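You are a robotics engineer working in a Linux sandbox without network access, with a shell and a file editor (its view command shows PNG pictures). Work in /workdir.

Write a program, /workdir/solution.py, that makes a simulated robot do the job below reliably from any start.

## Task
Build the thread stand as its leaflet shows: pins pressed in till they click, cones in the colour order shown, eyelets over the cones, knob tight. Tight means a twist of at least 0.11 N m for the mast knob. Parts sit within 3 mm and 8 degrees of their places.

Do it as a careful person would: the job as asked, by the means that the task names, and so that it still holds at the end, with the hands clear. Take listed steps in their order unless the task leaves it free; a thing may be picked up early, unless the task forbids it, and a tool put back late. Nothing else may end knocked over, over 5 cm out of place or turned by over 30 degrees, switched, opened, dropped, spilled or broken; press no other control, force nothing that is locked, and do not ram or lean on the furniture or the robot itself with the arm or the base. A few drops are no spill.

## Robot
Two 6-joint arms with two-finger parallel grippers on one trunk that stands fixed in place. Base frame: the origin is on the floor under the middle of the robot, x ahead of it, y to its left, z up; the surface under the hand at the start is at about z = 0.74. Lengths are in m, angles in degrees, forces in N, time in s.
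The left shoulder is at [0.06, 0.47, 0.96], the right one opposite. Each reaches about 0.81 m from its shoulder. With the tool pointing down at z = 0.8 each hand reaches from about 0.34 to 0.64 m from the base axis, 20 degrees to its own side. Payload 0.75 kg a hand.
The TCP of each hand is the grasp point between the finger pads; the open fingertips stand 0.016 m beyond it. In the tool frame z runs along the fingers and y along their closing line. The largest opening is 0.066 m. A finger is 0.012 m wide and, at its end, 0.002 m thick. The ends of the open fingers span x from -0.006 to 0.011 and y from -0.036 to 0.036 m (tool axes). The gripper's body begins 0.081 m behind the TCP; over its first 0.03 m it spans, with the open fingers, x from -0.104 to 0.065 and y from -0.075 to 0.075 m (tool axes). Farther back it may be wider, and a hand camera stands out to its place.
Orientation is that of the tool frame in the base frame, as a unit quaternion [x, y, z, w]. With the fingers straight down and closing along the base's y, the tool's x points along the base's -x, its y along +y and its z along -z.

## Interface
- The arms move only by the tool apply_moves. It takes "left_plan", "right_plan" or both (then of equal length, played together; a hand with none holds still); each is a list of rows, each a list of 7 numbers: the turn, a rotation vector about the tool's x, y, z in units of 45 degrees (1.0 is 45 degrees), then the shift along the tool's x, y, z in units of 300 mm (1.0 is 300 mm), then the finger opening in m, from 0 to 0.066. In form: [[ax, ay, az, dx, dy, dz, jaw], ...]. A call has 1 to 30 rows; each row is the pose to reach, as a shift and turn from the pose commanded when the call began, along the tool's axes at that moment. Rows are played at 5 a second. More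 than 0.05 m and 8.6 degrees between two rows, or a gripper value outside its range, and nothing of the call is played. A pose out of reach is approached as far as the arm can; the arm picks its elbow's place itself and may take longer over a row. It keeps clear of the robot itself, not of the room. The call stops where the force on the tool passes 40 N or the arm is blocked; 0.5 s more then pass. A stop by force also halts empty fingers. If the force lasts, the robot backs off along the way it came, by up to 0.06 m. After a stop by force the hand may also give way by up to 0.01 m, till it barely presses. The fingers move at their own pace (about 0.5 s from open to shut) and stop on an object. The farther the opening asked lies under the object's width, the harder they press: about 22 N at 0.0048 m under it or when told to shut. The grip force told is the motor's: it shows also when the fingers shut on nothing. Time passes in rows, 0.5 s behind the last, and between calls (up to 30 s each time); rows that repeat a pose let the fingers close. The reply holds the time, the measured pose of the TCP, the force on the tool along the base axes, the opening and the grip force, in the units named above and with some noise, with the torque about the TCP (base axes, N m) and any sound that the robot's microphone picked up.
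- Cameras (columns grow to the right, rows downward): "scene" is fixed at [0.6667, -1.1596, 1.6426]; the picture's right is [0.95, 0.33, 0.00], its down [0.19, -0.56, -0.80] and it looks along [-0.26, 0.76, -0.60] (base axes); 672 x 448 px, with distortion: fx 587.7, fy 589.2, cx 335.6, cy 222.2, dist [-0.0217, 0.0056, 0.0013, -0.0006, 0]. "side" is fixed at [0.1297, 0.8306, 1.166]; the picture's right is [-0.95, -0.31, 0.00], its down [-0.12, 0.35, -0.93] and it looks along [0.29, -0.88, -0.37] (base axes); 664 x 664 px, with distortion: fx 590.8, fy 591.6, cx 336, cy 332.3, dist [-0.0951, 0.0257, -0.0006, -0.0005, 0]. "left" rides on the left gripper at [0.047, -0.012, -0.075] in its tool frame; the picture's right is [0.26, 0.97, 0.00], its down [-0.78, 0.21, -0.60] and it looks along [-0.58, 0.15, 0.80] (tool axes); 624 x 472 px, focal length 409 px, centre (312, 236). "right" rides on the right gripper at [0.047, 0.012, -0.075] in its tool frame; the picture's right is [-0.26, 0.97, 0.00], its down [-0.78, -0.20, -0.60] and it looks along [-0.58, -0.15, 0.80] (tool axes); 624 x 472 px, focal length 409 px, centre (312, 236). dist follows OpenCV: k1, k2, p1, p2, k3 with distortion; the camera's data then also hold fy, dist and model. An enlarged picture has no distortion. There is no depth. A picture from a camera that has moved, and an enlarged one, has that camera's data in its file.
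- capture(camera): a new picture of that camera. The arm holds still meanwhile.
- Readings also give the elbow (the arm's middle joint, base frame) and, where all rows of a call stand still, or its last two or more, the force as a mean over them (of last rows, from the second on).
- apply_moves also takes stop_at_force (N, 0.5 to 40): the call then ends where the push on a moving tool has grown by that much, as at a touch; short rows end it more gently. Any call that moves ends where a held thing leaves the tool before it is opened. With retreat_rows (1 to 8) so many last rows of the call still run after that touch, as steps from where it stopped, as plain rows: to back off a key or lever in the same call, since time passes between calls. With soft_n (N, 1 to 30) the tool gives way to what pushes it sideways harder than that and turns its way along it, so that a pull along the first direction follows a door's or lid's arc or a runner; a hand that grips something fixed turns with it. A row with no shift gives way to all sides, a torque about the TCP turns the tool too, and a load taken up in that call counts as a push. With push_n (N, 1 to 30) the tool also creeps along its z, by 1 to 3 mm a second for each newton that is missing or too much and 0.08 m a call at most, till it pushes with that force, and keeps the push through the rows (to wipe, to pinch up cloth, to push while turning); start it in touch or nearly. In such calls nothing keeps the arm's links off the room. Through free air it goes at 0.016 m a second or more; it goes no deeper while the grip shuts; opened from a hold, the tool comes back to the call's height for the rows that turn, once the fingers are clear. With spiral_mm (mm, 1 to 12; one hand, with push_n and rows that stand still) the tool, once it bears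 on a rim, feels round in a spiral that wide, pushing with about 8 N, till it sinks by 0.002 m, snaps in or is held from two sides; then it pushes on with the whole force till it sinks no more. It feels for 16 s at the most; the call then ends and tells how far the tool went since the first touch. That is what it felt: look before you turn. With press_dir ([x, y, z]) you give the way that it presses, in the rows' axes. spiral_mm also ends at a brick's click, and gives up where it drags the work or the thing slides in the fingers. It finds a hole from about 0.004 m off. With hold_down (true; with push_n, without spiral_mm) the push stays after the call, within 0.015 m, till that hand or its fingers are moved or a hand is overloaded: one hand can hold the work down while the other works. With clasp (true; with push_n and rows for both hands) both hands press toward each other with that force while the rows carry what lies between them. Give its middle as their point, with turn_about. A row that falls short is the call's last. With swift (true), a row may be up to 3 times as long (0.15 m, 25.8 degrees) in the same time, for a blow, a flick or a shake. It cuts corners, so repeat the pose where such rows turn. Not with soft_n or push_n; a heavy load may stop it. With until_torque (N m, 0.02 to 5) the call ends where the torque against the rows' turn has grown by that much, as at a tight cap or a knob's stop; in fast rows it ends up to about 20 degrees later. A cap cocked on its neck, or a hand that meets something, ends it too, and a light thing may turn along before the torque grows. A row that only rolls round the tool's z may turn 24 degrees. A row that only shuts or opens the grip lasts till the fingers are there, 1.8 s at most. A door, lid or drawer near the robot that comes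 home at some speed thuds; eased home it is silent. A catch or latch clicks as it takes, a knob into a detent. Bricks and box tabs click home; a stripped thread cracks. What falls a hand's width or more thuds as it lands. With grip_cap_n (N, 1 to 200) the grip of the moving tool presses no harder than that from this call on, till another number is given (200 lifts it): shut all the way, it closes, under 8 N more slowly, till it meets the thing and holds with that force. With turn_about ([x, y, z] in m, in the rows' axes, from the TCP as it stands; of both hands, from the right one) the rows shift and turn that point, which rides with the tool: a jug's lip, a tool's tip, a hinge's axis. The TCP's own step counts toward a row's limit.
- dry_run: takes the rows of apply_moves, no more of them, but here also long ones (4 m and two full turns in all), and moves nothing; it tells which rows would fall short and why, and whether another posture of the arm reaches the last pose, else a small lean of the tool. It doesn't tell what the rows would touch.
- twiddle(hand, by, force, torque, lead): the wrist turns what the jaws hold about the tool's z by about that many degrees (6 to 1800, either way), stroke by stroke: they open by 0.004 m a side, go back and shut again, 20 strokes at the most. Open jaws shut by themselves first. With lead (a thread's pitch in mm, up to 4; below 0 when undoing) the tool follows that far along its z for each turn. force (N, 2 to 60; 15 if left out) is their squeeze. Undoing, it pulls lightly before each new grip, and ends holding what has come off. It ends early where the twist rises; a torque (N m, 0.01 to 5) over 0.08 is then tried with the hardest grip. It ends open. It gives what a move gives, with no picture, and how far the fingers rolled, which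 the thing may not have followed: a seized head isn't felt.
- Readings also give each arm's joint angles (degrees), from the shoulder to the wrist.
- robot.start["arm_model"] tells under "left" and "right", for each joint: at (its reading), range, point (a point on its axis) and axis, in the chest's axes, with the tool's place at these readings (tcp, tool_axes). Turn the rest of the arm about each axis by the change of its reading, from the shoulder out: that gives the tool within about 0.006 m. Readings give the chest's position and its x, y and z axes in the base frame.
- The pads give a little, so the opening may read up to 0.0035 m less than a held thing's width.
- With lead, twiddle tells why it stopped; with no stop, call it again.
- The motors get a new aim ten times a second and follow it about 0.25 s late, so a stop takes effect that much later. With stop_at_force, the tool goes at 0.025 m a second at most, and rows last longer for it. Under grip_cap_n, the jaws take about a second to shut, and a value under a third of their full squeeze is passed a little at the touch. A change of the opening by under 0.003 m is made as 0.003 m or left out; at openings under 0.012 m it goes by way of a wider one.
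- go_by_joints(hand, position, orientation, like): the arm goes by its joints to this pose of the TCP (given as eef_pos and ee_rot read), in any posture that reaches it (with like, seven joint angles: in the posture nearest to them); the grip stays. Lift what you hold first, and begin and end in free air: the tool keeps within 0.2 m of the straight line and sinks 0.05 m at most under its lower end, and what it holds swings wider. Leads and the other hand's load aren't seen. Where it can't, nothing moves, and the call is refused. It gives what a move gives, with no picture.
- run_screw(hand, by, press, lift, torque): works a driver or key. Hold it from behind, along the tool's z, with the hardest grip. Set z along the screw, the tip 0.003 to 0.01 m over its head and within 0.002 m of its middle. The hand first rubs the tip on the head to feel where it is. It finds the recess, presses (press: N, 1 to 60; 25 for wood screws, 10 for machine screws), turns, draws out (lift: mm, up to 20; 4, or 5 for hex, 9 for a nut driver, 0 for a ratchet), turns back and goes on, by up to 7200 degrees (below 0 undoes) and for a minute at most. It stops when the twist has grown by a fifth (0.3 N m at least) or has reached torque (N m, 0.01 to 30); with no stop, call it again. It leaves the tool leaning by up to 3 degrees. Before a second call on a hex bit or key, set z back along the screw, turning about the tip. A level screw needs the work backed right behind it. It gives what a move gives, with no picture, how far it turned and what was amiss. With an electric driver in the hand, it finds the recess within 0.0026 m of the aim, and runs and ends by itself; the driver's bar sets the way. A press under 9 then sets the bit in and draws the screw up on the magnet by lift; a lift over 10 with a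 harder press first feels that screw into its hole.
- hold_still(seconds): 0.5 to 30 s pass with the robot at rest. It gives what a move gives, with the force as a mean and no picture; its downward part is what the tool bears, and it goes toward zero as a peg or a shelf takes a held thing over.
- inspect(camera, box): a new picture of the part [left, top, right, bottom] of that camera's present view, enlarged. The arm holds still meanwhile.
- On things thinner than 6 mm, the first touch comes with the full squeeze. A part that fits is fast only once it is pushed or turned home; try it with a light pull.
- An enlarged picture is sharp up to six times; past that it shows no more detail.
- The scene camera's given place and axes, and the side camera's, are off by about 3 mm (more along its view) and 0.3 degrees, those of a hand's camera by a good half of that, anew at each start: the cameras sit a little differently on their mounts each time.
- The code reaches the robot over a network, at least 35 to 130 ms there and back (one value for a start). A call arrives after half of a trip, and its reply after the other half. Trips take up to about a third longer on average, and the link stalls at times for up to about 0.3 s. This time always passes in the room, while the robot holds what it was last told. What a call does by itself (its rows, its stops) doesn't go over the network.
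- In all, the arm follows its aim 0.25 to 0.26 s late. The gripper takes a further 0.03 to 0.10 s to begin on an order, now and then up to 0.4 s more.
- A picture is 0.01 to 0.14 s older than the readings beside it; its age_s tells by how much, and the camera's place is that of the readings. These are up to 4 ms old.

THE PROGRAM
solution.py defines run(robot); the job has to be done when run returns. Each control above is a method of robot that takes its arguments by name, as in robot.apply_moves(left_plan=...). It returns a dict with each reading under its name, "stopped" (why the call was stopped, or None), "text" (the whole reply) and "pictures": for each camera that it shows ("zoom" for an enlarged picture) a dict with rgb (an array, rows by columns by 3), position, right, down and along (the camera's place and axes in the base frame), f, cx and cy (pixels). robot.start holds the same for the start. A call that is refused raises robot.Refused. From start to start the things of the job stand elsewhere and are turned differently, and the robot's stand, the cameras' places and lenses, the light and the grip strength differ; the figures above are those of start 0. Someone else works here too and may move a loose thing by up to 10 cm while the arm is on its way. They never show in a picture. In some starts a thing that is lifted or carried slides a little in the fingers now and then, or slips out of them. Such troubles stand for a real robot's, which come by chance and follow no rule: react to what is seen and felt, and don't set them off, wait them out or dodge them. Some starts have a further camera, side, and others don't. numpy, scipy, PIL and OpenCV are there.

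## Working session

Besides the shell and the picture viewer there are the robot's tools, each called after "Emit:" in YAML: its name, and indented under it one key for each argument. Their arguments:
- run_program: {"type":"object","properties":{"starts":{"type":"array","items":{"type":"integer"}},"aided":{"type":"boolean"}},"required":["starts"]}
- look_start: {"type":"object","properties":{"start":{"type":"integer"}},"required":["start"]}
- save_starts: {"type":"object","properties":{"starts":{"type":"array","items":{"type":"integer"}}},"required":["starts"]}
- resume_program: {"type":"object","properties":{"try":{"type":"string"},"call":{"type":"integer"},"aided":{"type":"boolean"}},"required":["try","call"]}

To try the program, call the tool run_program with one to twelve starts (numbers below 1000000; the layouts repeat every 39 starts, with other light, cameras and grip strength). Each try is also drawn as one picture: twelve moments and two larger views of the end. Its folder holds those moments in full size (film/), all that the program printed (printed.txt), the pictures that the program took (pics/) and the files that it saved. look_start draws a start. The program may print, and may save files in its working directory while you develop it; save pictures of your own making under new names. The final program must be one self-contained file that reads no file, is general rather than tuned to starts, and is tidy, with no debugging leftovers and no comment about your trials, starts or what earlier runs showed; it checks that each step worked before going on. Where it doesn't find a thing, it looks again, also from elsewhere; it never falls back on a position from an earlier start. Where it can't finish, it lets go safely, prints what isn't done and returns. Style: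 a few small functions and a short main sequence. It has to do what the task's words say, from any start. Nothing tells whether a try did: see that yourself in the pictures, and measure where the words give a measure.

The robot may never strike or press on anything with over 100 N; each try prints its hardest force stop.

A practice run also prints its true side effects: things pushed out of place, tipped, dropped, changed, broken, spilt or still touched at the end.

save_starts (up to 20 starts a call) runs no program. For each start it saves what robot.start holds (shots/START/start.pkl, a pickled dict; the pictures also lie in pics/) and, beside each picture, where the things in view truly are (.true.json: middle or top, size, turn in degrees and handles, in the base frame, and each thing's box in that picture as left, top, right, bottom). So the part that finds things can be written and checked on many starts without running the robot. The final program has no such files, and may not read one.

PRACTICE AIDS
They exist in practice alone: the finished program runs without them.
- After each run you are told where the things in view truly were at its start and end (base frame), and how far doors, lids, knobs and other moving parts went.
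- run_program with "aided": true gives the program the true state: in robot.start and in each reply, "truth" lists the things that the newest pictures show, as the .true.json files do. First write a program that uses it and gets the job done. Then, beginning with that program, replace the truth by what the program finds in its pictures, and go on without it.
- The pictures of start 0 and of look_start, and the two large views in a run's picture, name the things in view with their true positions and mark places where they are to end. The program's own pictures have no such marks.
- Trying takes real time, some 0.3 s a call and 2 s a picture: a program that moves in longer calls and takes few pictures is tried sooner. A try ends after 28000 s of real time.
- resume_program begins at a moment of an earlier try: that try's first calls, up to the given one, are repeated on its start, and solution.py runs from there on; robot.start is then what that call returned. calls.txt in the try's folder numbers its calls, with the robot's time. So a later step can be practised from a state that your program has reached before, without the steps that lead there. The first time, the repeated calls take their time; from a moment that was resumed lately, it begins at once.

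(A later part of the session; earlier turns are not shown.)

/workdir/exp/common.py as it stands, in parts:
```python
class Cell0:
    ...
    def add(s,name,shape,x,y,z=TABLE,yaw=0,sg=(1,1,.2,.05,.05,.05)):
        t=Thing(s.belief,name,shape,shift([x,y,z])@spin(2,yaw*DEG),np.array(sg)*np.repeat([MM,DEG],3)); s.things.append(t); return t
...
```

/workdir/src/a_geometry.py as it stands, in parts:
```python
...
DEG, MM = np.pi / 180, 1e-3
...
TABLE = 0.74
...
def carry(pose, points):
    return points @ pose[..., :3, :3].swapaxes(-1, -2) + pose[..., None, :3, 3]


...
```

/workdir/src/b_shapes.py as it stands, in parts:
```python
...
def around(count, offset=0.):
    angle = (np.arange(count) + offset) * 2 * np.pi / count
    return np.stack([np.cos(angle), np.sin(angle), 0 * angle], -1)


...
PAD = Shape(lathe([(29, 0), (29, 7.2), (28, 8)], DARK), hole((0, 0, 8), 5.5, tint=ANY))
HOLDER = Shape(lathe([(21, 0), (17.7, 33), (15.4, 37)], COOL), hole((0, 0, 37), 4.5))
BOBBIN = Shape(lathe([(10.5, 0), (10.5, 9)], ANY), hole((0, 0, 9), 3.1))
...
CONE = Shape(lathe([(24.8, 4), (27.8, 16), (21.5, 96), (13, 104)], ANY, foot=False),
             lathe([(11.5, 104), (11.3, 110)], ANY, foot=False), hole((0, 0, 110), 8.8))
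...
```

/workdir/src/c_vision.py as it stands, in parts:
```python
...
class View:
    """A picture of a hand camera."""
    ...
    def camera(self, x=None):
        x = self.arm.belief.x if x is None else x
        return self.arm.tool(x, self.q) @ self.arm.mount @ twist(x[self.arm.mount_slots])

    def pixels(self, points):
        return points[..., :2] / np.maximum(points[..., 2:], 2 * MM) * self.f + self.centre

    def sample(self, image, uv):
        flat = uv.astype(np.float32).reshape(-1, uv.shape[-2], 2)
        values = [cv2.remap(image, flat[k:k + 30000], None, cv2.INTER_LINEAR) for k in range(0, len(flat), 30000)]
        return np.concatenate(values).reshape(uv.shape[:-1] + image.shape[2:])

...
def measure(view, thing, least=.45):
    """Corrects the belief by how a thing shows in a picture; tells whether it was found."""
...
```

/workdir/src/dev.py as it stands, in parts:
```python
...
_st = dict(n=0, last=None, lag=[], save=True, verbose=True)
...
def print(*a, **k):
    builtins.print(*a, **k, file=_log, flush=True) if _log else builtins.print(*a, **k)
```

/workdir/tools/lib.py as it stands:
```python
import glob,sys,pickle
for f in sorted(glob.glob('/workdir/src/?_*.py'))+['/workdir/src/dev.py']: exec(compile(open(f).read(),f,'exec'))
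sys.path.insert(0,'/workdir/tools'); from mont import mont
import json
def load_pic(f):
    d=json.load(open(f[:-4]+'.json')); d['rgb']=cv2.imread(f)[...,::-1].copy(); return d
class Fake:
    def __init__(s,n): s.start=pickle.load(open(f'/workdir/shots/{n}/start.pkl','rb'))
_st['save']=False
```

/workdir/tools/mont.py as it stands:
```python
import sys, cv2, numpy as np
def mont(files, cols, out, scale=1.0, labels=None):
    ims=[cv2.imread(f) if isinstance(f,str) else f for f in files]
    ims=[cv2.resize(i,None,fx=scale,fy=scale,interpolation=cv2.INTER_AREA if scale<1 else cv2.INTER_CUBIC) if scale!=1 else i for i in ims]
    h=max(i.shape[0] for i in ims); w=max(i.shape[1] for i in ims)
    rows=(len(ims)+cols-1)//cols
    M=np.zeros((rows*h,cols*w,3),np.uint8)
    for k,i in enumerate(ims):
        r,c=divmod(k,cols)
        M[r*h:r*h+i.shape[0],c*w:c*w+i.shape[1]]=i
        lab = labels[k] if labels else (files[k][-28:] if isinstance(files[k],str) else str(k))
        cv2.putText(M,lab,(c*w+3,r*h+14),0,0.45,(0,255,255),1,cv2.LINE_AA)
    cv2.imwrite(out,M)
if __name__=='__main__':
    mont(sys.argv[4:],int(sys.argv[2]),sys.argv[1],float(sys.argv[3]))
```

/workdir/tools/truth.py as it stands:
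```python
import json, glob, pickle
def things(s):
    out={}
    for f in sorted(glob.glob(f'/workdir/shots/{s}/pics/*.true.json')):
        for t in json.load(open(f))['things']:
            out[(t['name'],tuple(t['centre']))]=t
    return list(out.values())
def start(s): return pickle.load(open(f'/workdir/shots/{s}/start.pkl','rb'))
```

View /workdir/view/a.png

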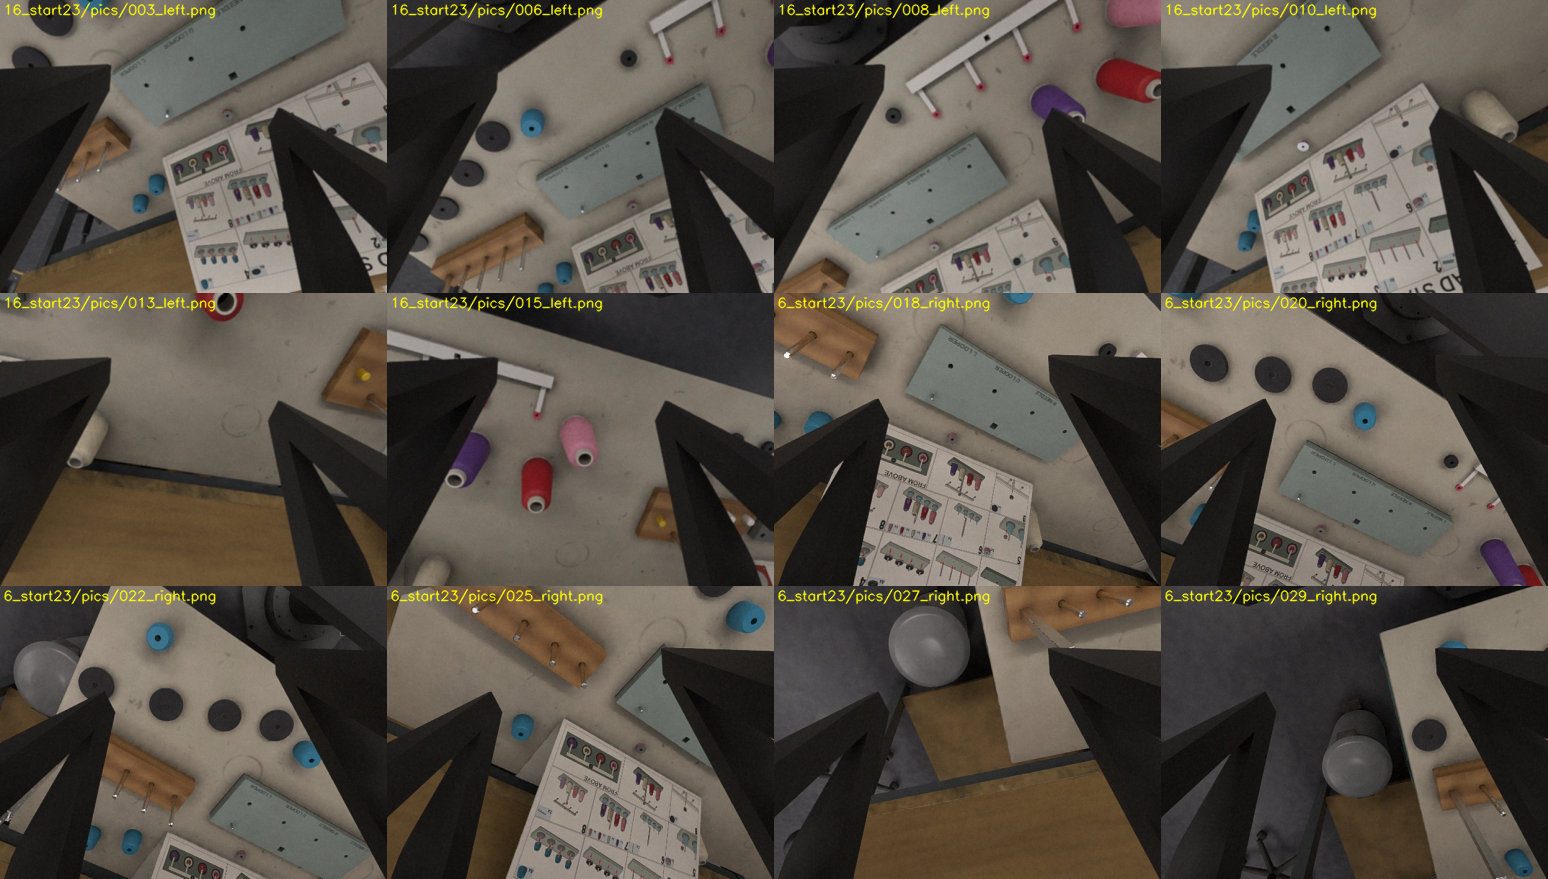

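```bash
cd /workdir && cat > tools/off.py <<'E'
exec(open('/workdir/tools/lib.py').read())
from truth import things as true_things
exec(open('/workdir/exp/common.py').read())
def offline(run):
    n=int(run.split('start')[-1]); c=Cell0(Fake(n)); side={a.side:a for a in c.arms}; c.views=[]
    for f in sorted(glob.glob(f'/workdir/runs/{run}/pics/*.png')):
        h=f.split('_')[-1][:-4]
        if h in side and '/000_' not in f: c.views.append(View(side[h],load_pic(f)))
    c.truth=true_things(n); return c
RUNS=[f'016_start{n}' for n in (0,1,3,5,11,12,20,22,23,37)]
E
cat > tools/an5.py <<'E'
exec(open('/workdir/tools/off.py').read())
_st['verbose']=False
SH={'felt pad':PAD,'cone holder':HOLDER,'overlock cone':CONE,'wound bobbin':BOBBIN}
for run in RUNS:
    c=offline(run)
    T=[c.add(t['name'],SH[t['name']],*t['centre'][:2],sg=(.5,.5,.1,.01,.01,.01)) for t in c.truth if t['name'] in SH]
    for rep in range(2):
      for v in c.views:
        for t in T:
            if t.name in('felt pad','cone holder') or (rep and t.name=='overlock cone'): measure(v,t,.7)
    print(run,[ (c.belief.x[a.offset_slots]/DEG).round(1) for a in c.arms])
    g=np.array([[x,y,TABLE] for x in np.arange(.32,.62,.01) for y in np.arange(-.4,.4,.01)])
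    out=[]
    for v in c.views:
        uv=v.pixels(carry(inv(v.camera()),g)); ok=v.sample(v.clear,uv)>0
        out.append(np.median(v.sample(v.image,uv)[ok],0).round().astype(int).tolist() if ok.sum()>80 else None)
    print('   ',out)
    pickle.dump(c.belief.x[:48],open(f'/tmp/{run}.x','wb'))
E
time python tools/an5.py
```

```text
016_start0 [array([ 1.2,  0.6,  0.8, -1.9,  2.4, -0.8]), array([ 0.5,  0.2,  0. , -1.5, -1.5,  1. ])]
    [[133, 133, 122], [141, 142, 129], [143, 140, 126], [134, 131, 120], [112, 107, 99], [119, 112, 98], [129, 143, 133], [133, 141, 134], [126, 138, 131], [136, 150, 142], [123, 124, 113], [131, 114, 101]]
016_start1 [array([-0.3,  0.1, -0.6,  0.5,  1.5,  1.2]), array([-0.9, -1.1, -1.3,  3. , -2.5,  1.1])]
    [[110, 115, 107], [112, 113, 106], [117, 121, 114], [122, 126, 117], [117, 102, 96], [113, 107, 96], [115, 122, 114], [120, 121, 113], [118, 127, 118], [107, 110, 99], [112, 88, 60], [109, 108, 101]]
016_start3 [array([-0.6,  1.2,  0.3,  1.6,  0.8, -5.8]), array([ 0.8,  1.2,  0.3, -1.2, -0.7, -3.1])]
    [[117, 116, 113], [137, 132, 127], [127, 122, 114], [127, 120, 111], [141, 133, 123], None, [102, 108, 109], [127, 124, 124], [103, 110, 113], [106, 104, 100], [110, 87, 65], [115, 89, 67]]
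016_start5 [array([ 0. , -0.4,  0. , -0.1, -0.3,  2.6]), array([ 0.9,  1.2,  0.1, -2.5,  0.3,  1.2])]
    [[105, 107, 103], [116, 117, 113], [113, 114, 107], [105, 109, 102], [84, 79, 73], [113, 109, 100], [108, 114, 107], [115, 116, 111], [104, 107, 103], [106, 107, 97], [98, 74, 50], None]
016_start11 [array([ 0.4, -0.7,  1.2, -1.5, -0.3, -0.3]), array([-1.3,  1.3, -1.7,  3.6,  0.3,  0.6])]
    [[134, 138, 133], [131, 131, 125], [136, 138, 131], [130, 132, 126], [109, 94, 88], [141, 135, 121], [126, 129, 122], [122, 124, 117], [108, 110, 104], [119, 117, 107], [127, 97, 64], [148, 141, 129]]
016_start12 [array([-0.7, -0.8, -0.5,  1.5,  1. ,  1.4]), array([ 0.1, -1.3,  0. , -0.3,  0.3,  2.7])]
    [[107, 112, 106], [111, 113, 105], [104, 106, 101], [99, 102, 94], [105, 98, 92], [96, 88, 79], [103, 109, 102], [108, 114, 107], [108, 114, 107], [108, 107, 96], [104, 78, 52], None]
016_start20 [array([-0.4, -1.4, -0.2,  0.9,  1. ,  2.8]), array([ 1.5, -0.4, -0.9, -2.9, -0.3, -0.2])]
    [[115, 117, 110], [118, 117, 111], [112, 113, 106], [116, 116, 108], [98, 85, 79], [82, 76, 67], [101, 108, 107], [107, 111, 109], [103, 111, 109], [102, 106, 104], [94, 71, 48], [115, 99, 96]]
016_start22 [array([-0.3, -1.9,  1.1,  1. ,  0.9,  1.6]), array([ 0.2,  0.3, -0.2, -0.6,  1. , -0.4])]
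    [[150, 144, 124], [152, 145, 122], [144, 140, 117], [134, 126, 104], [143, 123, 101], None, [110, 116, 104], [122, 125, 111], [118, 126, 112], [112, 113, 100], [104, 78, 49], [98, 85, 77]]
016_start23 [array([ 0.1, -0.3, -1.2,  2.7,  1.5, -0.6]), array([-0.6,  0.5, -0.6,  2.1,  0.4,  0.9])]
    [[106, 108, 101], [117, 111, 102], [126, 122, 112], [113, 113, 105], [132, 123, 112], None, [118, 116, 107], [113, 109, 101], [108, 107, 99], [113, 103, 93], [115, 87, 62], [107, 84, 63]]
016_start37 [array([-0.3,  1. , -0.4,  1. ,  1.1, -2.1]), array([ 0.2,  0.8, -1.8, -0.9,  1.6, -1. ])]
    [[111, 114, 106], [125, 123, 115], [131, 133, 124], [112, 113, 104], [115, 110, 100], None, [104, 107, 99], [123, 123, 114], [109, 114, 106], [117, 110, 94], [110, 85, 56], [135, 129, 115]]
real	1m17.196s
user	1m17.124s
sys	0m0.284s
```

```bash
cd /workdir && python tools/mont.py view/a.png 4 0.62 $(for n in 0 1 3 5 11 12 20 22 37; do ls runs/016_start$n/pics/*_left.png | tail -4 | head -1; done) $(for n in 0 12 22; do ls runs/016_start$n/pics/*_right.png | tail -5 | head -1; done)
```

```text
(no output)
```

View /workdir/view/a.png

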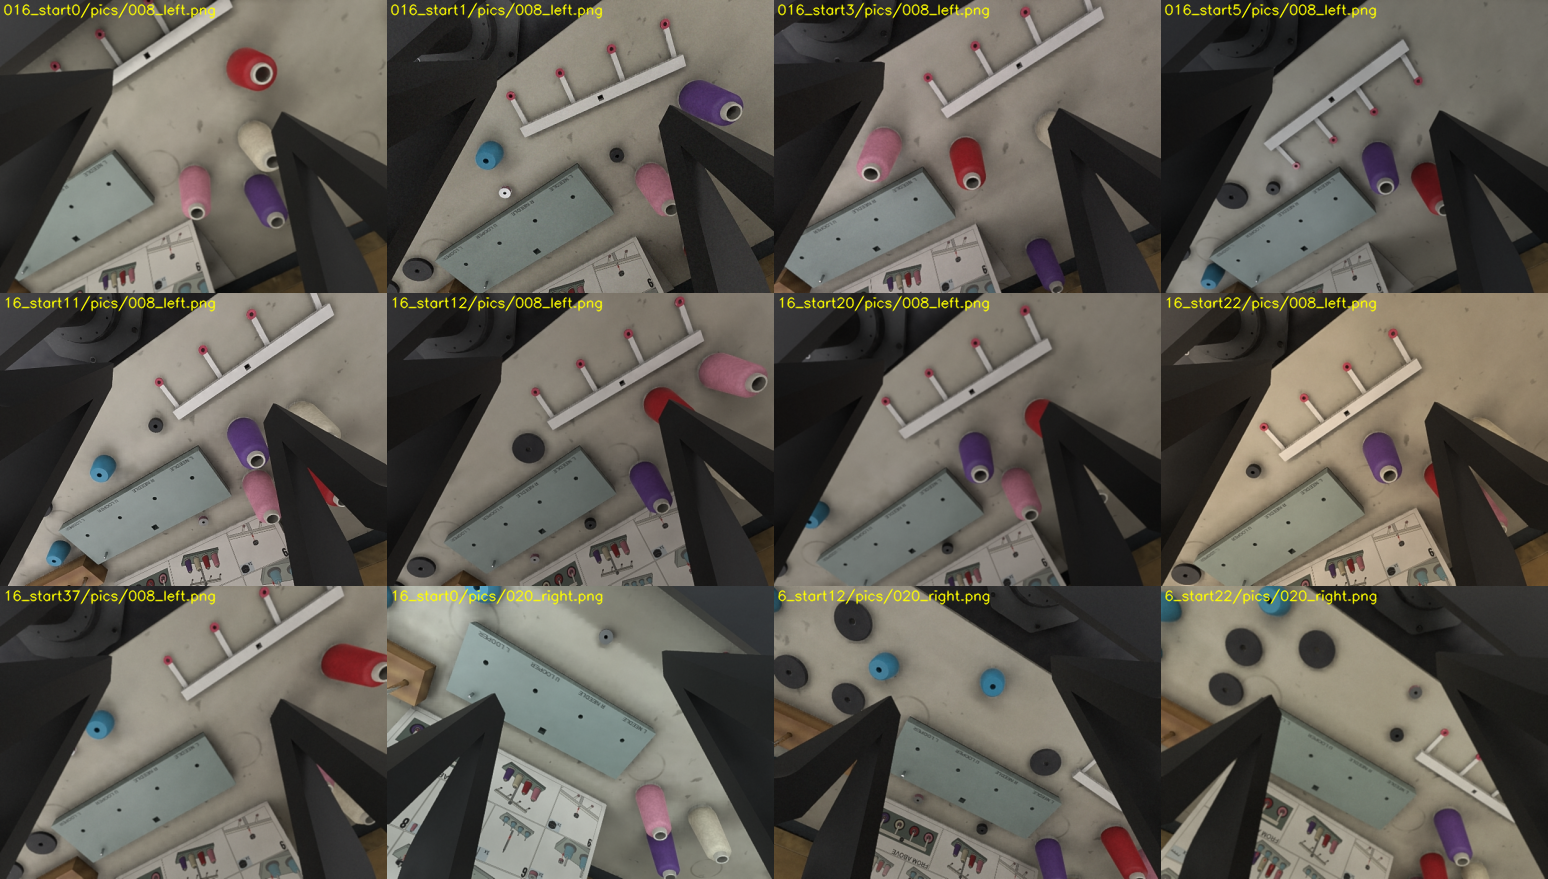

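```bash
cd /workdir && cat > tools/an6.py <<'E'
exec(open('/workdir/tools/off.py').read())
crops=[]; rows={}
for run in RUNS:
    c=offline(run); c.belief.x[:48]=pickle.load(open(f'/tmp/{run}.x','rb')); k=0
    for t in c.truth:
        P=np.array(t['centre']); r={'felt pad':(18,38),'cone holder':(13,29),'overlock cone':(18,38),'wound bobbin':(7,17),'guide bar':(0,0)}.get(t['name'])
        if not r or not r[0]: continue
        for v in c.views:
            C=inv(v.camera()); ins=P+around(12)*r[0]*MM; ins[:,2]=min(P[2]+.004,.765); ring=P+around(12)*r[1]*MM; ring[:,2]=TABLE
            a,b=v.pixels(carry(C,ins)),v.pixels(carry(C,ring))
            if v.sample(v.clear,np.r_[a,b]).min()<1: continue
            L=np.log(v.image+6); d=np.median(v.sample(L,a),0)-np.median(v.sample(L,b),0)
            rows.setdefault(t['name'],[]).append([d.mean(),d[0]-d[1],d[1]-d[2]])
            if t['name']=='wound bobbin' and k<5:
                k+=1; crops.append(cv2.resize(cv2.getRectSubPix(v.rgb[...,::-1].copy(),(50,50),tuple(a.mean(0))),None,fx=3,fy=3,interpolation=cv2.INTER_CUBIC))
mont(crops,10,'view/a.png')
for k,v in rows.items():
    v=np.array(v)
    if 'overlock' in k:
        cls=np.where(v[:,1]>.8,0,np.where(v[:,2]<-.45,1,np.where(v[:,1]>.2,2,3)))
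        for j,nm in enumerate(['red','purple','pink','cream']): print(nm,(cls==j).sum(),np.percentile(v[cls==j],[10,50,90],axis=0).round(2).T.tolist())
    else: print(k,len(v),np.percentile(v,[10,50,90],axis=0).round(2).T.tolist())
E
time python tools/an6.py
```

```text
felt pad 65 [[-1.03, -0.97, -0.63], [-0.04, -0.03, -0.02], [-0.14, -0.12, -0.1]]
cone holder 71 [[-0.34, -0.17, -0.06], [-0.74, -0.65, -0.44], [-0.28, -0.23, -0.14]]
red 12 [[-0.73, -0.66, -0.6], [1.06, 1.11, 1.17], [-0.19, -0.16, -0.13]]
purple 16 [[-0.51, -0.38, -0.28], [0.3, 0.31, 0.33], [-0.69, -0.66, -0.59]]
pink 19 [[-0.0, 0.06, 0.17], [0.22, 0.28, 0.34], [-0.21, -0.15, -0.06]]
cream 27 [[-0.08, 0.17, 0.33], [-0.04, 0.01, 0.05], [-0.02, 0.02, 0.07]]
wound bobbin 42 [[-0.35, -0.09, 0.38], [-0.05, -0.03, 0.01], [-0.1, -0.08, -0.03]]
real	0m3.450s
user	0m3.494s
sys	0m0.108s
```

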